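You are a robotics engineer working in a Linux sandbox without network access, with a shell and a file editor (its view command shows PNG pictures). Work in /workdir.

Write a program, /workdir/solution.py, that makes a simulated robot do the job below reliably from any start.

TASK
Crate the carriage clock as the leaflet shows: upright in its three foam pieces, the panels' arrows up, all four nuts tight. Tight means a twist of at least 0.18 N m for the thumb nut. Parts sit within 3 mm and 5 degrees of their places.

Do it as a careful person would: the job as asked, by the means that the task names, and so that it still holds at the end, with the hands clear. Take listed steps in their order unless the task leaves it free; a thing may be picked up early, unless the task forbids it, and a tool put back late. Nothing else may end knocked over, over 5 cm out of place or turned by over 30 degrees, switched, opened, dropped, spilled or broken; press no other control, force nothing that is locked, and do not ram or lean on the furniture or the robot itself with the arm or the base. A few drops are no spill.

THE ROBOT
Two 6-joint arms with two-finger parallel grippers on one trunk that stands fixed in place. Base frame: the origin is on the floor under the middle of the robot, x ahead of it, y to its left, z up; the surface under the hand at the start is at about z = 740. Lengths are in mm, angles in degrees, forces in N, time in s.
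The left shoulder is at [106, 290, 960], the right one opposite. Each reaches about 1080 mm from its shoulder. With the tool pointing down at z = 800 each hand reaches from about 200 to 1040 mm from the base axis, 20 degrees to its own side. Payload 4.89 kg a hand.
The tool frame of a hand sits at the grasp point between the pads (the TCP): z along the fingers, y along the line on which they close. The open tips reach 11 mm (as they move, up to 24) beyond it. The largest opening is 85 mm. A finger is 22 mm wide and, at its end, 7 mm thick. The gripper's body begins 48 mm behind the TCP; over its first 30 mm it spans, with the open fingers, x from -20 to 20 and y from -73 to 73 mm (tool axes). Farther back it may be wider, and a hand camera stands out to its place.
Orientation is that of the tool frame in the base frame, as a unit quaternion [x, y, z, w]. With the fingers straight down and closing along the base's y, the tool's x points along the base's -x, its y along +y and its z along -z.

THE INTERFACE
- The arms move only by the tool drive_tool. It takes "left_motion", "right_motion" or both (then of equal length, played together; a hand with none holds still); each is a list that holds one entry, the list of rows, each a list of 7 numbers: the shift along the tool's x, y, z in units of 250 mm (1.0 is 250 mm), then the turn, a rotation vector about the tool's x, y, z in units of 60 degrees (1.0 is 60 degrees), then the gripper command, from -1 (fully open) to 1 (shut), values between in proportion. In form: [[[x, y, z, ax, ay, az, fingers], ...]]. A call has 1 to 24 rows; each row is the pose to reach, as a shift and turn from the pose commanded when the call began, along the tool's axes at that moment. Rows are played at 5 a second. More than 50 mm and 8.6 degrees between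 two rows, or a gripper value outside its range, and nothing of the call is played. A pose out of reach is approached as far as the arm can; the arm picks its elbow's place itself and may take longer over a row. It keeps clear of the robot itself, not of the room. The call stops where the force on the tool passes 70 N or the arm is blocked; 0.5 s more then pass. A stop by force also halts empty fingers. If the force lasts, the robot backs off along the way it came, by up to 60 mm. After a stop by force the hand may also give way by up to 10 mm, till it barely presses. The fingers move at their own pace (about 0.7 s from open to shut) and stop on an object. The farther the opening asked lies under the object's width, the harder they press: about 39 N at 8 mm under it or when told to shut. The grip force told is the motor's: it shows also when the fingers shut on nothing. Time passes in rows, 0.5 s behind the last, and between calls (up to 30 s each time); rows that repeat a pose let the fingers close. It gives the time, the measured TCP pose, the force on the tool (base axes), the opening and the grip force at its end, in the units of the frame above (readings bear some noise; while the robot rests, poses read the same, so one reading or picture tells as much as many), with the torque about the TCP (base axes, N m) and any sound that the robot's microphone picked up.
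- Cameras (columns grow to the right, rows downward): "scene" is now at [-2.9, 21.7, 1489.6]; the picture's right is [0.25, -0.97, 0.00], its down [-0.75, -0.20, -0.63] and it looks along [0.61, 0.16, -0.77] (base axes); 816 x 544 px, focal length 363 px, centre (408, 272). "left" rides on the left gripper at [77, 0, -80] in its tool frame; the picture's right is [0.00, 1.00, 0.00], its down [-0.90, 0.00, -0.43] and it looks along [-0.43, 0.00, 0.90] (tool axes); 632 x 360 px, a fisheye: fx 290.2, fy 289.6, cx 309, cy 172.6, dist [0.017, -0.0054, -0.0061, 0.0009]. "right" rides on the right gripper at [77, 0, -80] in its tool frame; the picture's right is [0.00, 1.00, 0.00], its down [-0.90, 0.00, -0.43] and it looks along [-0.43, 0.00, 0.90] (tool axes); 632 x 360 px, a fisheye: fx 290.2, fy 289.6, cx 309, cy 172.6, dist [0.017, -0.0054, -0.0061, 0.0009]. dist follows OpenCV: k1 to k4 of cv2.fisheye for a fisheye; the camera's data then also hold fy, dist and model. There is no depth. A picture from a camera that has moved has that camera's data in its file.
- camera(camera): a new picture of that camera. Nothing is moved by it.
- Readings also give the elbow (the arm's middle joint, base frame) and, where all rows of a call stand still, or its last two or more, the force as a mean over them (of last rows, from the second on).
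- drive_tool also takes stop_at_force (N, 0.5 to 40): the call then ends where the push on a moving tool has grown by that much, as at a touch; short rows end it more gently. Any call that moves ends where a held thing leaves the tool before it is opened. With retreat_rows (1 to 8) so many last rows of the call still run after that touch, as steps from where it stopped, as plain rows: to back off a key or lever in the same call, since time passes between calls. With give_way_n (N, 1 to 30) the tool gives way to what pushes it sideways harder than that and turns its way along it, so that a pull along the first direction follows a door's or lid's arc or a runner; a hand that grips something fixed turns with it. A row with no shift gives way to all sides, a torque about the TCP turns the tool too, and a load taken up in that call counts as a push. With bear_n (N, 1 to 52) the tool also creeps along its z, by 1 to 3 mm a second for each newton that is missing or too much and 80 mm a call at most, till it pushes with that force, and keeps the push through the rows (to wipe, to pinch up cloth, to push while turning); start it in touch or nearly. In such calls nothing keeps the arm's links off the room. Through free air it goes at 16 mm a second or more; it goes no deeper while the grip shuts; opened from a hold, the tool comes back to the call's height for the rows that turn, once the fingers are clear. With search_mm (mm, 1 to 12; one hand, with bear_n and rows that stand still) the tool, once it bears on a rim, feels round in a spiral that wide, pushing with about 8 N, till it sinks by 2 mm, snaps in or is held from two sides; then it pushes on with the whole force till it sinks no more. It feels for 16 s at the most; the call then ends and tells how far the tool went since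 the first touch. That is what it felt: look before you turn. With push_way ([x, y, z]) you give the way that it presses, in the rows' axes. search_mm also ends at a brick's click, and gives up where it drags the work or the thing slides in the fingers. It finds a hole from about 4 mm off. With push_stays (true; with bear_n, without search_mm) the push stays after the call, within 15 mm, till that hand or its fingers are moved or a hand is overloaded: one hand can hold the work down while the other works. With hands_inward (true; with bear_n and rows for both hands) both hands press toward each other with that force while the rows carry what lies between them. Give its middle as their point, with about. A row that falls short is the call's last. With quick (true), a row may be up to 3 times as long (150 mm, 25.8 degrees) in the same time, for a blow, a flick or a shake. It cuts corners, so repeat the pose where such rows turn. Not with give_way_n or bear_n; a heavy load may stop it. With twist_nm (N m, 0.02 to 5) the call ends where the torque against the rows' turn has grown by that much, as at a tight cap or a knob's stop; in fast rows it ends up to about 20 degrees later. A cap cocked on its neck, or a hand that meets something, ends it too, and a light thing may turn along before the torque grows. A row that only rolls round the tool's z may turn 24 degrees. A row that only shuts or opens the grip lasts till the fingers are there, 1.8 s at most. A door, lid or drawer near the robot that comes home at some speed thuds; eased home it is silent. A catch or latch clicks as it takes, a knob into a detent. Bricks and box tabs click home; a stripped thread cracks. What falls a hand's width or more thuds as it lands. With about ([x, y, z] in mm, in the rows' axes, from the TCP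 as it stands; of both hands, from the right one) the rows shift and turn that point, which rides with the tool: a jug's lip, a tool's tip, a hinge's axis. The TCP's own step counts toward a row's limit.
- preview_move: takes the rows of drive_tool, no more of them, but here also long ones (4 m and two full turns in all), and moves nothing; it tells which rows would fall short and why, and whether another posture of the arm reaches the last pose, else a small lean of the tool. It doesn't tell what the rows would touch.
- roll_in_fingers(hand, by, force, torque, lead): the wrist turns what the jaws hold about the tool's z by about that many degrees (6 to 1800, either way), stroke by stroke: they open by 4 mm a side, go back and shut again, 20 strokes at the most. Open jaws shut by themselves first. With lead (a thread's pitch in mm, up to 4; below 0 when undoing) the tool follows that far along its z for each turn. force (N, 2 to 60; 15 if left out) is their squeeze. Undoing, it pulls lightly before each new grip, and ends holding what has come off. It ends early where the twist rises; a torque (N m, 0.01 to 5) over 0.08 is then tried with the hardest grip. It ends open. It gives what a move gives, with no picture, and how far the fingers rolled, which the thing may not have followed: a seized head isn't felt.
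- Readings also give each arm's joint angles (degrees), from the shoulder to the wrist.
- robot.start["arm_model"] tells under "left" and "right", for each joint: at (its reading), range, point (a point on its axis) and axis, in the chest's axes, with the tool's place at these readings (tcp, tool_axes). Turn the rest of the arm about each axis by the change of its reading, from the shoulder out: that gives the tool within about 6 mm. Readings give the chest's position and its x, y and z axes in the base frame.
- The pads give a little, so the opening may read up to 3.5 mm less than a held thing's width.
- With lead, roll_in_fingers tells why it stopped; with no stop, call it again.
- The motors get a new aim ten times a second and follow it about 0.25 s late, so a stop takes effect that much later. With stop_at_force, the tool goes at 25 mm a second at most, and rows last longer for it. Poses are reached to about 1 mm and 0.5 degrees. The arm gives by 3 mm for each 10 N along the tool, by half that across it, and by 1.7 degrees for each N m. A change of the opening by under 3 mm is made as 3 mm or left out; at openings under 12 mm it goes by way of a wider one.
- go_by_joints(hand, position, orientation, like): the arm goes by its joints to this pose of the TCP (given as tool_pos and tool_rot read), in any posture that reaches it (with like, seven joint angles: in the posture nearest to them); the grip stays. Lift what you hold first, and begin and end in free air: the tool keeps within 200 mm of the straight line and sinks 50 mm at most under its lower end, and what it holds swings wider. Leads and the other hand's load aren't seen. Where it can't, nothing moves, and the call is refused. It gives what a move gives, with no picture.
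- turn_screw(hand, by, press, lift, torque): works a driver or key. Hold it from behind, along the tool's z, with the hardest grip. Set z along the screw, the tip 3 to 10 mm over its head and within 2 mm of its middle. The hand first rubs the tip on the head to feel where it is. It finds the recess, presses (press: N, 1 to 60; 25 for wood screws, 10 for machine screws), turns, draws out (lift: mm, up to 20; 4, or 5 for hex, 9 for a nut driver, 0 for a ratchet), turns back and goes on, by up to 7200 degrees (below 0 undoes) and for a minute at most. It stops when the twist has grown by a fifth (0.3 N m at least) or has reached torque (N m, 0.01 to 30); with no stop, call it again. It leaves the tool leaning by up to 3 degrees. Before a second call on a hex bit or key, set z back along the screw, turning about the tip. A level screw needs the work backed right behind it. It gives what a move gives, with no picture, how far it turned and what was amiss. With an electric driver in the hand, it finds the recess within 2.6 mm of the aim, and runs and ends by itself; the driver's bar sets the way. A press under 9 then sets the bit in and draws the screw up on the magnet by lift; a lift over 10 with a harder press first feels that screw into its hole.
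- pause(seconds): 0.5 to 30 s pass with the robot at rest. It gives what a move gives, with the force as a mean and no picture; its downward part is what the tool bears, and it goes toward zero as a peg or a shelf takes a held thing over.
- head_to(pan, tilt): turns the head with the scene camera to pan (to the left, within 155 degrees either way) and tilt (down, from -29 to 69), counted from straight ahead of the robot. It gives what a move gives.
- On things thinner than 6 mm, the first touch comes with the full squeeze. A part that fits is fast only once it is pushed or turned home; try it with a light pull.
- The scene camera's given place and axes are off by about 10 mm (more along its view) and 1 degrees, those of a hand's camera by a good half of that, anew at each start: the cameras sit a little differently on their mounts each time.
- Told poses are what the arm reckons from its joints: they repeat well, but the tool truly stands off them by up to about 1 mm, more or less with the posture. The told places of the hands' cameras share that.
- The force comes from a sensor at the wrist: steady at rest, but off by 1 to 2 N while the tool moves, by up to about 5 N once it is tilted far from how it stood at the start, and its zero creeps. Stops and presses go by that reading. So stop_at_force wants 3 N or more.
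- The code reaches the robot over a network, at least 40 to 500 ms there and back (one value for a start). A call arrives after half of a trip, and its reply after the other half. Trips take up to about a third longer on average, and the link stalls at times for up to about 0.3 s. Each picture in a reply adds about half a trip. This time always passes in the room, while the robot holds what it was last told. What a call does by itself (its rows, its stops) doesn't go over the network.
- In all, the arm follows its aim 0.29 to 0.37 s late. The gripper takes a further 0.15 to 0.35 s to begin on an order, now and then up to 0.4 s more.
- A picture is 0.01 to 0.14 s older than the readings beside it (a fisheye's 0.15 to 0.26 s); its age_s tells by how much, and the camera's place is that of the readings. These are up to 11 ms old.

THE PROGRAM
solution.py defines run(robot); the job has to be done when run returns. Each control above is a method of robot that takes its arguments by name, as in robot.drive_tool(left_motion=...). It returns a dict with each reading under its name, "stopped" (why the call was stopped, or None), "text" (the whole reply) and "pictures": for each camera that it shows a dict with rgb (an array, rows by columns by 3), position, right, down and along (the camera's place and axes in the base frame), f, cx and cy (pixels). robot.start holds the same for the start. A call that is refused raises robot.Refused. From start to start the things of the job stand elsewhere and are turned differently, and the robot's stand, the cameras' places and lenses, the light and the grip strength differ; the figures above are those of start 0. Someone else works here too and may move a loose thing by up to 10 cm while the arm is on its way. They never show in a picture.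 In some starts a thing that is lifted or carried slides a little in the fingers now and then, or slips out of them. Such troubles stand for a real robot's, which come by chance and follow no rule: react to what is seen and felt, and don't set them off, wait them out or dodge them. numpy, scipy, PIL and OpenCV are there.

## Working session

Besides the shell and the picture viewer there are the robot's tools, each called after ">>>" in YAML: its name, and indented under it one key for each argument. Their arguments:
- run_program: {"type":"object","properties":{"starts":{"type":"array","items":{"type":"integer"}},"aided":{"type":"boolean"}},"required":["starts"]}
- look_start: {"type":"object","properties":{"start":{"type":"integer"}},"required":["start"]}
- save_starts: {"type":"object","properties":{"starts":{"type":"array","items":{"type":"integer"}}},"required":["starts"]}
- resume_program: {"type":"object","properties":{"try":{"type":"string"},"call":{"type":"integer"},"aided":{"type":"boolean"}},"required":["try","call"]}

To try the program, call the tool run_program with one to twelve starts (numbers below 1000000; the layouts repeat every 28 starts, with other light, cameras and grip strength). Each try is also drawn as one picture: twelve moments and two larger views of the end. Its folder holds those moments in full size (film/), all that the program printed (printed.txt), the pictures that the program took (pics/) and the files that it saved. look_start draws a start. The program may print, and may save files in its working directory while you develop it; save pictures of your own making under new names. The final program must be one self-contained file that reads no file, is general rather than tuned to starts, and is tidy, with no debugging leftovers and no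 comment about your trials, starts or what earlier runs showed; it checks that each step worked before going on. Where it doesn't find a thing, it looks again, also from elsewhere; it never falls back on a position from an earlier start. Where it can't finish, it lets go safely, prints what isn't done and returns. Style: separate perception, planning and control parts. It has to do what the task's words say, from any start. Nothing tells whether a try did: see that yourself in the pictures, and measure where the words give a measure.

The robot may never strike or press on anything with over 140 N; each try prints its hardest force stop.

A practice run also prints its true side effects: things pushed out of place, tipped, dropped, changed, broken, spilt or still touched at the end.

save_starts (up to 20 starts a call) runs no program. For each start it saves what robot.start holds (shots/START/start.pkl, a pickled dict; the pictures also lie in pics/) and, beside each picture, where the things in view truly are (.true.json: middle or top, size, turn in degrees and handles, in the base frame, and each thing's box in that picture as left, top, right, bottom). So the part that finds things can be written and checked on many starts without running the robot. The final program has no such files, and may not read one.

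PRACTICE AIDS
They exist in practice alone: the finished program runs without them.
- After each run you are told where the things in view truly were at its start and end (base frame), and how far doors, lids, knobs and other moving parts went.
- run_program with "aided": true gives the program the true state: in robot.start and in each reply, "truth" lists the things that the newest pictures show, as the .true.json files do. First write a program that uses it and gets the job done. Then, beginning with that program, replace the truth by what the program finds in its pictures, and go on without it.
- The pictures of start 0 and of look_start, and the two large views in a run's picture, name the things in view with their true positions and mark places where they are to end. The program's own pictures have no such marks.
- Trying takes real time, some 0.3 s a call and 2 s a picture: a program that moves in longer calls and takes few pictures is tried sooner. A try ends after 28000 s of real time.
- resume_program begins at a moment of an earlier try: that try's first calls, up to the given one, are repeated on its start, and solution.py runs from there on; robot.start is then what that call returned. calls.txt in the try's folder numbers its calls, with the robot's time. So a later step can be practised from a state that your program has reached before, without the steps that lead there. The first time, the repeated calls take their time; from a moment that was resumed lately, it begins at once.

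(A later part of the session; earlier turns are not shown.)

```bash
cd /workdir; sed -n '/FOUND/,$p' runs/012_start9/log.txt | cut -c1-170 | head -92
```

```text
FOUND lacking {} low []
===== 0 cradle call 37 t 34.2 real 140
== plan cradle left slot [498 300 757] tilt 0 lean 0 heading 12 open 15 15 cost 1.83
   #38 drive l  18 t 68.6 [531.4, 93.6, 971.1] F [0.7, 0.4, -0.1] M [-0.08, 0.08, 0.02] w 85.2 0.1  
  view 25 l
  crate [np.float64(0.76)] 813 [-0.09  0.18 -0.56 -0.01 -0.05 -0.01]
   #40 drive l  14 t 72.4 [498.4, 300.8, 874.7] F [0.6, -0.1, 0.2] M [-0.02, 0.07, 0.0] w 14.4 0.2  
  view 26 l
  track cradle [0.8] [ 0.14  0.73 -0.84 -0.02  0.   -0.04]
   #42 drive l {'stop_at_force': 4.0} 2 t 75.6 [498.8, 299.6, 820.5] F [0.5, 0.0, 0.9] M [0.01, 0.06, 0.0] w 14.4 0.0  
  view 27 l
  track cradle [0.75] [-0.11  0.35  0.17 -0.02  0.01  0.01]
   #44 drive l {'stop_at_force': 4.0} 8 t 78.7 [499.4, 300.8, 779.6] F [0.2, 0.3, 0.5] M [-0.05, 0.01, 0.0] w 14.4 0.0  
  short [-0.17  0.27 -0.52]
   #45 drive l  2 t 81.0 [499.4, 300.8, 779.3] F [0.3, 0.3, 0.6] M [-0.06, 0.01, 0.01] w 41.2 0.1  
   #46 drive l {'stop_at_force': 25} 4 t 83.0 [499.5, 300.9, 810.6] F [0.7, 0.0, -0.3] M [0.0, 0.09, -0.04] w 41.2 0.0  
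  view 28 l
  load cradle [0.72] [-0.11  0.19 -1.91 -0.05 -0.14  0.11]
   #48 drive l  15 t 87.4 [574.6, 93.6, 964.2] F [0.1, 0.2, 0.1] M [-0.05, 0.01, 0.0] w 41.2 0.1  
   #49 drive l  6 t 89.3 [574.6, 94.8, 836.0] F [-0.1, 0.3, 0.6] M [-0.07, -0.02, -0.01] w 41.2 0.0  
  view 29 l
  load cradle [0.68, 0.64, np.float64(0.22), 0.22] [-0.13 -0.    0.07  0.02  0.18  0.  ]
  crate [np.float64(0.66)] 376 [-0.58  0.25  0.16 -0.04 -0.04  0.01]
  off 0.52
   #51 drive l  5 t 91.5 [574.5, 94.8, 826.2] F [0.7, 0.4, 0.1] M [-0.07, 0.06, 0.0] w 41.2 0.1  
  view 30 l
  load cradle [0.67, 0.63, np.float64(0.21), 0.26] [ 0.01 -0.01 -0.   -0.01 -0.02  0.02]
  crate [np.float64(0.65)] 370 [ 0.16  0.23  0.5  -0.03 -0.02  0.01]
  off 0.94
   #53 drive l  5 t 93.7 [574.9, 95.7, 820.7] F [0.6, -0.4, -0.1] M [0.02, 0.06, 0.0] w 41.2 0.2  
  view 31 l
  load cradle [0.67, 0.63, np.float64(0.19), 0.25] [ 0.01 -0.01  0.01 -0.01 -0.01 -0.  ]
  crate [np.float64(0.63)] 364 [ 0.07 -0.13  0.56 -0.08 -0.02 -0.01]
  off 0.9
   #55 drive l  8 t 96.5 [575.2, 94.8, 820.3] F [0.1, 0.4, 0.0] M [-0.07, 0.03, -0.01] w 41.2 0.0  
   #56 drive l {'stop_at_force': 4} 13 t 99.9 [574.3, 94.4, 804.6] F [0.8, -0.2, 1.9] M [0.02, 0.14, 0.01] w 41.2 0.0  
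  height -0.11
   #57 drive l  2 t 101.9 [574.2, 94.4, 804.1] F [0.7, -0.2, 0.4] M [0.01, 0.11, -0.01] w 15.2 0.0  
   #58 drive l  11 t 104.9 [574.8, 94.7, 864.2] F [0.0, -0.2, -0.6] M [0.01, -0.01, -0.02] w 15.2 0.1  
  view 32 l
  crate [np.float64(0.74)] 880 [ 0.21 -0.01  0.53 -0.06 -0.03  0.03]
  track cradle [0.72] [ 0.02 -0.03 -0.03 -0.07 -0.06  0.  ]
  result cradle [ 0.38 -0.76 -0.45 -0.25 -0.1   0.1 ]
  crate [np.float64(0.74)] 879 [ 0.01  0.01  0.54 -0.05 -0.03  0.  ]
  seated cradle [ 0.37 -0.74 -0.43 -0.19 -0.04  0.1 ]
===== 1 clock call 59 t 104.9 real 210
== plan clock left slot [632 287 778] tilt 0 lean 0 heading -59 open 68 68 cost 2.81
   #60 drive l  16 t 109.4 [574.6, 287.3, 946.5] F [0.7, -0.2, -0.3] M [0.01, 0.09, 0.01] w 68.0 0.0  
   #61 drive l  5 t 111.2 [632.2, 287.9, 894.1] F [0.3, -0.6, -0.2] M [0.03, 0.05, -0.01] w 68.0 0.1  
  view 33 l
  track clock [0.66, 0.66, 0.58] [ 0.28 -0.39 -1.35 -0.03  0.05  0.14]
   #63 drive l {'stop_at_force': 4.0} 2 t 114.5 [632.6, 288.4, 839.6] F [0.6, -0.1, 0.4] M [0.0, 0.1, 0.01] w 68.0 0.0  
  view 34 l
  track clock [0.67, 0.66, 0.6] [-0.22 -0.05  0.16 -0.01  0.02 -0.08]
   #65 drive l {'stop_at_force': 4.0} 8 t 118.0 [632.9, 288.3, 798.1] F [0.3, 0.2, 0.4] M [-0.06, 0.04, 0.0] w 68.0 0.1  
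  short [-0.02  0.55 -0.31]
   #66 drive l  2 t 120.4 [632.8, 288.3, 798.1] F [-0.5, -0.3, 1.6] M [-0.07, -0.01, -0.02] w 48.0 36.6  
   #67 drive l {'stop_at_force': 25} 4 t 122.5 [632.2, 287.6, 829.5] F [0.7, -0.1, -3.3] M [0.0, 0.12, -0.03] w 48.0 36.5  
  view 35 l
  load clock [0.61, 0.57, 0.5, 0.48] [-0.55 -0.26 -0.27 -0.09 -0.42 -0.52]
   #69 drive l  11 t 125.9 [575.4, 288.1, 986.7] F [0.7, -0.1, -3.3] M [-0.01, 0.07, -0.01] w 48.0 36.6  
   #70 drive l  12 t 129.1 [574.9, 181.8, 986.3] F [0.1, 0.6, -3.3] M [-0.09, 0.0, -0.01] w 48.0 36.9  
   #71 drive l  11 t 132.2 [573.9, 94.7, 986.3] F [0.4, -0.1, -3.2] M [0.0, 0.05, 0.0] w 48.0 37.3  
   #72 drive l  6 t 134.2 [575.2, 94.0, 880.6] F [0.1, 0.0, -2.6] M [-0.03, 0.02, 0.01] w 48.0 36.6  
  view 36 l
  load clock [0.58, 0.54, 0.49, 0.54] [-0.45  0.28  0.63  0.62  0.16  0.24]
  crate [np.float64(0.72)] 769 [-0.15  0.25  0.03  0.02  0.    0.01]
  off 0.73
   #74 drive l  5 t 136.4 [575.2, 93.9, 871.2] F [0.5, 0.5, -3.0] M [-0.11, 0.05, 0.01] w 48.0 36.8  
  view 37 l
  load clock [0.55, 0.51, 0.47, 0.51] [-1.49 -0.97  1.49  0.59 -1.28 -0.34]
  crate [np.float64(0.71)] 769 [ 0.1   0.04  0.19  0.    0.02 -0.  ]
  off 3.03
   #76 drive l  8 t 139.2 [573.8, 92.4, 866.9] F [0.5, -0.2, -2.7] M [0.03, 0.07, -0.02] w 48.0 36.6  
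  view 38 l
  load clock [0.55, 0.51, 0.52, 0.52] [-0.22  0.07  0.27  0.33 -0.02  0.35]
  crate [np.float64(0.73)] 749 [-0.38  0.06  0.21  0.02  0.    0.02]
  off 1.02
   #78 drive l  8 t 142.0 [573.8, 92.9, 867.0] F [0.8, -0.2, -2.5] M [0.0, 0.1, -0.01] w 48.0 36.6  
   #79 drive l {'stop_at_force': 4} 14 t 144.2 [575.1, 93.1, 856.9] F [1.0, 0.2, -3.3] M [-0.04, 0.12, 0.0] w 48.0 36.7 stopped in row 8 (left hand): the force on the too
  height 17.82
   #80 drive l {'bear_n': 8.0, 'search_mm': 2} 2 t 148.7 [573.9, 95.4, 848.0] F [0.9, 1.9, 2.1] M [-0.08, 0.09, 0.0] w 48.0 36.9 stopped in row 2 (left hand): it sank and
   #81 drive l {'stop_at_force': 6} 6 t 149.9 [574.0, 95.4, 849.2] F [0.5, 1.9, 1.0] M [-0.04, 0.03, 0.02] w 48.0 37.0 stopped in row 3 (left hand): the force on the tool
  height 10.12
   #82 drive l {'bear_n': 8.0, 'search_mm': 3} 2 t 157.9 [570.5, 97.4, 841.3] F [0.9, -0.1, -2.3] M [0.07, 0.0, -0.01] w 48.0 36.8 stopped in row 2 (left hand): it sank a
   #83 drive l  2 t 159.7 [570.5, 97.4, 841.3] F [0.5, -0.3, -0.5] M [0.02, 0.06, 0.0] w 68.4 0.0  
   #84 drive l  11 t 162.7 [570.7, 97.3, 901.2] F [1.1, -0.4, -0.4] M [0.05, 0.15, -0.03] w 68.4 0.1  
  view 39 l
  crate [np.float64(0.69)] 788 [ 0.64 -0.11  0.19  0.04 -0.12 -0.03]
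  track clock [0.62, 0.56, np.float64(0.35)] [ 0.39 -0.49 -5.75  0.67  0.26 -3.73]
  result clock [ 1.07 -3.31 -5.75  1.12  0.39 -2.02]
SETBACK check the clock does not sit right
```

```bash
cd /workdir; sed -n '/FOUND/,$p' runs/012_start1/log.txt | cut -c1-230 | head -64
```

```text
FOUND lacking {} low []
===== 0 cradle call 37 t 31.9 real 128
== plan post left bench [410.  40. 795.] [509 -31 775] tilt 72 lean -30 heading 84 open 48 48 cost 0
   #38 drive l  18 t 66.1 [532.8, 93.9, 971.2] F [-0.1, 0.5, -0.3] M [-0.07, -0.01, -0.02] w 85.1 0.1  
  view 25 l
  crate [np.float64(0.74)] 798 [-1.    0.53 -0.54 -0.01 -0.16 -0.04]
   #40 drive l  11 t 69.1 [500.2, 89.3, 964.8] F [-1.8, 0.4, 0.1] M [-0.08, -0.21, 0.01] w 48.5 0.1  
   #41 drive l  10 t 71.8 [473.0, 86.0, 960.2] F [-4.2, 0.5, -0.3] M [-0.14, -0.42, 0.24] w 48.5 0.0  
   #42 drive l  9 t 74.2 [473.0, 85.8, 869.2] F [-4.3, 0.5, 0.3] M [-0.1, -0.4, 0.27] w 48.5 0.0  
  view 26 l
  track post [0.73] [ 0.84  1.45  0.2  -0.72 -0.41 -0.66]
   #44 drive l {'stop_at_force': 4.0} 2 t 77.2 [488.2, 53.0, 829.4] F [-4.4, 0.8, 0.2] M [-0.14, -0.41, 0.27] w 48.5 0.1  
  view 27 l
  track post [0.74] [-0.01 -0.28  0.35  0.02  0.02  0.13]
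   #46 drive l {'stop_at_force': 4.0} 7 t 79.9 [500.0, 26.1, 799.6] F [-4.1, 0.7, -0.1] M [-0.15, -0.4, 0.26] w 48.5 0.0  
  short [-0.27  0.02  0.36]
   #47 drive l  2 t 81.4 [500.0, 25.9, 799.7] F [-3.0, -0.3, 0.8] M [-0.16, -0.11, 0.24] w 30.3 34.0  
   #48 drive l {'stop_at_force': 25} 4 t 83.3 [499.8, 26.1, 831.4] F [-4.2, 0.7, -5.2] M [-0.47, -0.09, 0.26] w 30.0 33.4  
  view 28 l
  load post [0.74] [-0.02  0.22 -1.08  1.14 -0.8  -0.7 ]
   #50 drive l  7 t 85.7 [499.2, 25.4, 1000.5] F [-4.6, 0.5, -5.1] M [-0.41, -0.12, 0.28] w 30.0 33.7  
   #51 drive l  11 t 88.5 [447.3, 33.1, 1000.6] F [-2.2, 0.4, 0.2] M [-0.08, -0.23, 0.01] w 30.0 33.8  
   #52 drive l  10 t 91.2 [404.1, 40.3, 1000.1] F [-0.6, 0.2, 1.0] M [-0.06, 0.03, -0.05] w 30.0 34.3  
   #53 drive l  10 t 93.8 [404.8, 40.0, 881.1] F [-1.1, 0.3, 1.5] M [-0.1, 0.01, -0.03] w 30.0 33.6  
  view 29 l
  load post [np.float64(0.82)] [-0.5  -0.08  0.08 -0.39  2.54  0.48]
   #55 drive l {'stop_at_force': 3} 15 t 97.1 [403.6, 39.7, 856.4] F [-1.1, 0.1, 2.2] M [-0.1, -0.02, -0.03] w 30.0 33.7 stopped in row 13 (left hand): the force on the tool changed by as much as was asked; the commanded pose now 
  stands [-0.01 -0.19  0.7 ]
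   #56 drive l  2 t 98.6 [403.6, 39.7, 856.4] F [-1.3, 0.0, 1.9] M [-0.06, -0.01, -0.03] w 48.1 0.1  
   #57 drive l  11 t 101.4 [403.0, 40.2, 916.2] F [-1.1, 0.3, 1.0] M [-0.07, -0.04, -0.07] w 48.1 0.1  
== plan cradle left slot [466 320 756] tilt 0 lean 0 heading -6 open 15 15 cost 0.65
   #58 drive l  12 t 104.7 [467.8, 320.0, 873.7] F [-0.2, -0.3, 0.4] M [0.03, 0.0, -0.02] w 15.2 0.1  
  view 30 l
  track cradle [0.81] [-0.71 -0.56  0.07 -0.   -0.01 -0.06]
   #60 drive l {'stop_at_force': 4.0} 2 t 107.5 [466.5, 319.6, 821.5] F [0.2, 0.2, 0.3] M [-0.04, 0.04, 0.01] w 15.2 0.0  
  view 31 l
  track cradle [0.8] [-0.03  0.04  0.18  0.   -0.01  0.01]
   #62 drive l {'stop_at_force': 4.0} 9 t 110.7 [466.7, 320.9, 779.0] F [0.6, 0.0, 0.3] M [0.01, 0.1, -0.01] w 15.2 0.0  
  short [0.36 0.38 0.33]
   #63 drive l  2 t 112.5 [466.6, 320.9, 778.9] F [0.3, -0.4, 0.5] M [0.05, 0.06, -0.02] w 42.5 0.0  
   #64 drive l {'stop_at_force': 25} 4 t 114.4 [467.6, 320.6, 811.0] F [0.0, -0.2, -0.5] M [0.04, -0.01, -0.03] w 42.5 0.1  
  view 32 l
  load cradle [0.71, 0.67, 0.25, np.float64(0.2)] [-0.06 -0.18 -1.29  0.39  0.09 -0.08]
   #66 drive l  16 t 118.7 [574.8, 96.7, 965.4] F [-0.1, 0.3, -0.2] M [-0.04, -0.02, -0.02] w 42.5 0.0  
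   #67 drive l  6 t 120.4 [575.8, 94.4, 857.0] F [0.4, -2.3, 1.6] M [0.2, 0.05, -0.01] w 40.7 0.1 stopped in row 6 (left hand): the force on the tool passed its limit at 70 N (the readings are from after the  {'stops so far': '1, 
  view 33 l
  load cradle [np.float64(0.06), np.float64(0.02), np.float64(0.07), np.float64(0.05)] [ 0.37 -0.41  4.76  0.64 21.58 -0.39]
   #69 drive l  2 t 122.3 [576.3, 95.0, 857.9] F [0.8, -2.7, 3.3] M [0.35, 0.11, -0.03] w 14.8 0.1  {'stops so far': '1, the hardest at 70 N'}
SETBACK insert the cradle left the fingers
   #70 drive l  8 t 124.5 [573.8, 96.3, 1009.1] F [0.7, -0.3, -0.7] M [0.05, 0.11, -0.04] w 14.8 0.0  {'stops so far': '1, the hardest at 70 N'}
  view 34 l
   #72 drive l  14 t 128.1 [568.2, 144.6, 1000.5] F [-0.1, -0.5, -0.2] M [0.07, -0.02, -0.02] w 14.8 0.1  {'stops so far': '1, the hardest at 70 N'}
  view 35 l
   #74 drive l  9 t 130.6 [507.2, 152.2, 1020.0] F [0.7, 0.0, 0.0] M [0.0, 0.1, -0.02] w 14.8 0.1  {'stops so far': '1, the hardest at 70 N'}
  view 36 l
   #76 drive l  9 t 133.2 [536.5, 95.1, 970.1] F [-0.1, 0.3, -0.3] M [-0.05, 0.0, -0.01] w 14.8 0.1  {'stops so far': '1, the hardest at 70 N'}
  view 37 l
   #78 drive l  9 t 135.8 [506.7, 36.8, 1019.8] F [0.4, 0.0, -0.4] M [0.01, 0.07, -0.02] w 14.8 0.1  {'stops so far': '1, the hardest at 70 N'}
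  view 38 l
   #80 drive l  9 t 138.3 [567.8, 45.8, 1000.1] F [-0.3, -0.4, -0.1] M [0.04, -0.04, -0.02] w 14.8 0.0  {'stops so far': '1, the hardest at 70 N'}
  view 39 l
FOUND lacking {'bar': 1, 'post': 2} low []
   #82 drive l  19 t 172.9 [398.6, 700.8, 1076.6] F [0.0, -0.4, -0.4] M [0.07, -0.01, 0.0] w 14.8 0.0  {'stops so far': '1, the hardest at 70 N'}
END t 172.9 real 320
```

```bash
cd /workdir && wc -l src/*.py dev/*.py && cat dev/mk dev/trace.py
```

```text
   152 src/a_geometry.py
   231 src/b_shapes.py
   382 src/c_camera.py
   332 src/d_finding.py
   186 src/e_scene.py
    87 src/f_reach.py
   105 src/g_grasps.py
   270 src/h_planner.py
   118 src/i_control.py
   325 src/j_job.py
    13 dev/build.py
    27 dev/collect.py
    84 dev/dv.py
    39 dev/ex.py
   121 dev/exp1.py
   105 dev/exp2.py
    25 dev/head.py
    21 dev/meas.py
    10 dev/mont.py
    16 dev/show.py
    27 dev/tfind.py
    42 dev/tplan.py
    75 dev/trace.py
    26 dev/tscene.py
    12 dev/vfind.py
    21 dev/vs.py
  2852 total
#!/bin/bash
# mk [STOP] [RESUME state file] [extra.py]: traced dev build
cd /workdir; echo "STOP=${1:-99}; RESUME='${2}'" > /tmp/cfg.py; dev/py dev/build.py /tmp/cfg.py dev/trace.py $3
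import pickle, time, traceback
np.set_printoptions(suppress=True,precision=2,linewidth=170)
LOG=open('log.txt','w'); T0=time.time(); JOB=[None]; NC=[0]; NV=[0]; PENDING=[]
def note(*a): print(*[round(float(x),2) if isinstance(x,(float,np.floating)) else x for x in a],file=LOG,flush=True)
def snapshot(job):
    s=job.scene
    return dict(bodies=[(b.kind,b.T,bool(b.sits_on)) for b in s.bodies],clutter=s.clutter,bare=s.bare,mounts={h:(a.mount.T,a.mount.tint) for h,a in job.arms.items()},
        grips={h:a.grip for h,a in job.arms.items()},arm=job.arm and job.arm.side,to_do=len(job.to_do),surveys=job.surveys,call=NC[0],start=job.start0)
def flush_views():
    job=JOB[0]
    for name,pic,v,load in PENDING:
        pickle.dump(dict(pic=pic,tool=v.tool,w=v.opening,mount=(v.mount.T,v.mount.tint),bodies=[(b.kind,b.world,False) for b in job.scene.bodies]+([(load.kind,load.T,True)] if load else [])),open(name,'wb'))
    PENDING.clear()
_call=Link.call
def call(self,name,**kw):
    flush_views()
    r=_call(self,name,**kw); NC[0]+=1
    if name!='camera':
        h='left' if 'left_motion' in kw or kw.get('hand')=='left' else 'right'
        note('   #%d'%NC[0],name[:5],h[0],{k:v for k,v in kw.items() if 'motion' not in k and k not in('hand','push_way')} or '',len(kw.get(h+'_motion',[[]])[0]),'t',r['t'],r[h+'_tool_pos'],'F',r[h+'_force'],'M',r[h+'_ft_torque'],'w',r[h+'_grip_width'],r[h+'_finger_force'],(r['stopped'] or '')[:110], {k:v for k,v in r.items() if not k.startswith(('left','right','chest','head')) and k not in('t','text','stopped','pictures','truth')} or '')
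    self.last=r
    return r
Link.call=call
_look=Arm.look
def look(self):
    v=_look(self); NV[0]+=1; note('  view',NV[0],self.side[0])
    PENDING.append(('v%03d.pkl'%NV[0],self.link.last['pictures'][self.side],v,self.load)); return v
Arm.look=look
def wrap_method(cls,name,before=None,after=None):
    f=getattr(cls,name)
    def g(self,*a,**k):
        if before: before(self,*a,**k)
        try: r=f(self,*a,**k)
        except Setback as e:
            if name in('fetch','insert','check','stand_on_bench'): note('SETBACK',name,e)
            raise
        if after: after(self,r,*a,**k)
        return r
    setattr(cls,name,g)
def on_pack(job,slot):
    n=19-len(job.to_do); note('=====',n,slot.kind,'call',NC[0],'t',job.link.readings['t'],'real %.0f'%(time.time()-T0)); pickle.dump(snapshot(job),open('state_%02d.pkl'%n,'wb'))
def on_fetch(job,p):
    note('== plan',p.part.kind,p.side,'slot' if p.slot else 'bench %s'%p.goal[:3,3],np.int_(p.part.centre),'tilt %.0f'%tilt_of(p.part.world),'lean',p.grasp.lean,'heading %.0f'%heading_of(p.pick),'open',p.opening_in,p.opening_out,'cost',getattr(job.planner,'cost',0))
def on_found(sc,r,*a,**k):
    note('FOUND lacking',{k:sc.lacking(k) for k in LOOKS if sc.lacking(k)},'low',[(b.kind,round(b.worth,2),tuple(np.int_(b.centre).tolist())) for b in sc.bodies if getattr(b,'worth',1)<SURE and not b.sits_on])
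wrap_method(Job,'pack',on_pack); wrap_method(Job,'fetch',on_fetch)
for n in ('insert','check','stand_on_bench'): wrap_method(Job,n)
wrap_method(Scene,'begin',None,on_found); wrap_method(Scene,'search',None,on_found)
_init=Job.__init__
def init(self,robot):
    JOB[0]=self
    if RESUME:
        st=pickle.load(open(RESUME,'rb')); 
        for k in ('arm_model','chest position','chest axes'): robot.start.setdefault(k,st['start'][k])
    _init(self,robot); self.start0={k:v for k,v in robot.start.items() if k in('arm_model','chest position','chest axes')}
    if RESUME:
        s=self.scene; s.bodies=[Body(k,T) for k,T,_ in st['bodies']]; s.clutter,s.bare=st['clutter'],st['bare']
        for b,(_,_,on) in zip(s.bodies,st['bodies']): b.sits_on=s.base if on else None
        for h,a in self.arms.items(): a.mount.T,a.mount.tint=st['mounts'][h]; a.grip=st['grips'][h]
        self.arm=self.arms.get(st['arm']); self.to_do=self.to_do[-st['to_do']:]; self.surveys=st['surveys']; NC[0]=st['call']
        s.begin=lambda views:None; survey=self.survey
        def skip(): self.survey=survey
        self.survey=skip
Job.__init__=init
_pack=Job.pack
def pack(self,slot):
    if 19-len(self.to_do)>=STOP: raise Unfinished('dev stop')
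    return _pack(self,slot)
Job.pack=pack
_run=run
def run(robot):
    try: _run(robot)
    except Exception:
        note(traceback.format_exc()); print(traceback.format_exc()[-600:])
    flush_views(); note('END t',JOB[0].link.readings['t'],'real %.0f'%(time.time()-T0)); pickle.dump(snapshot(JOB[0]),open('state_end.pkl','wb'))
```

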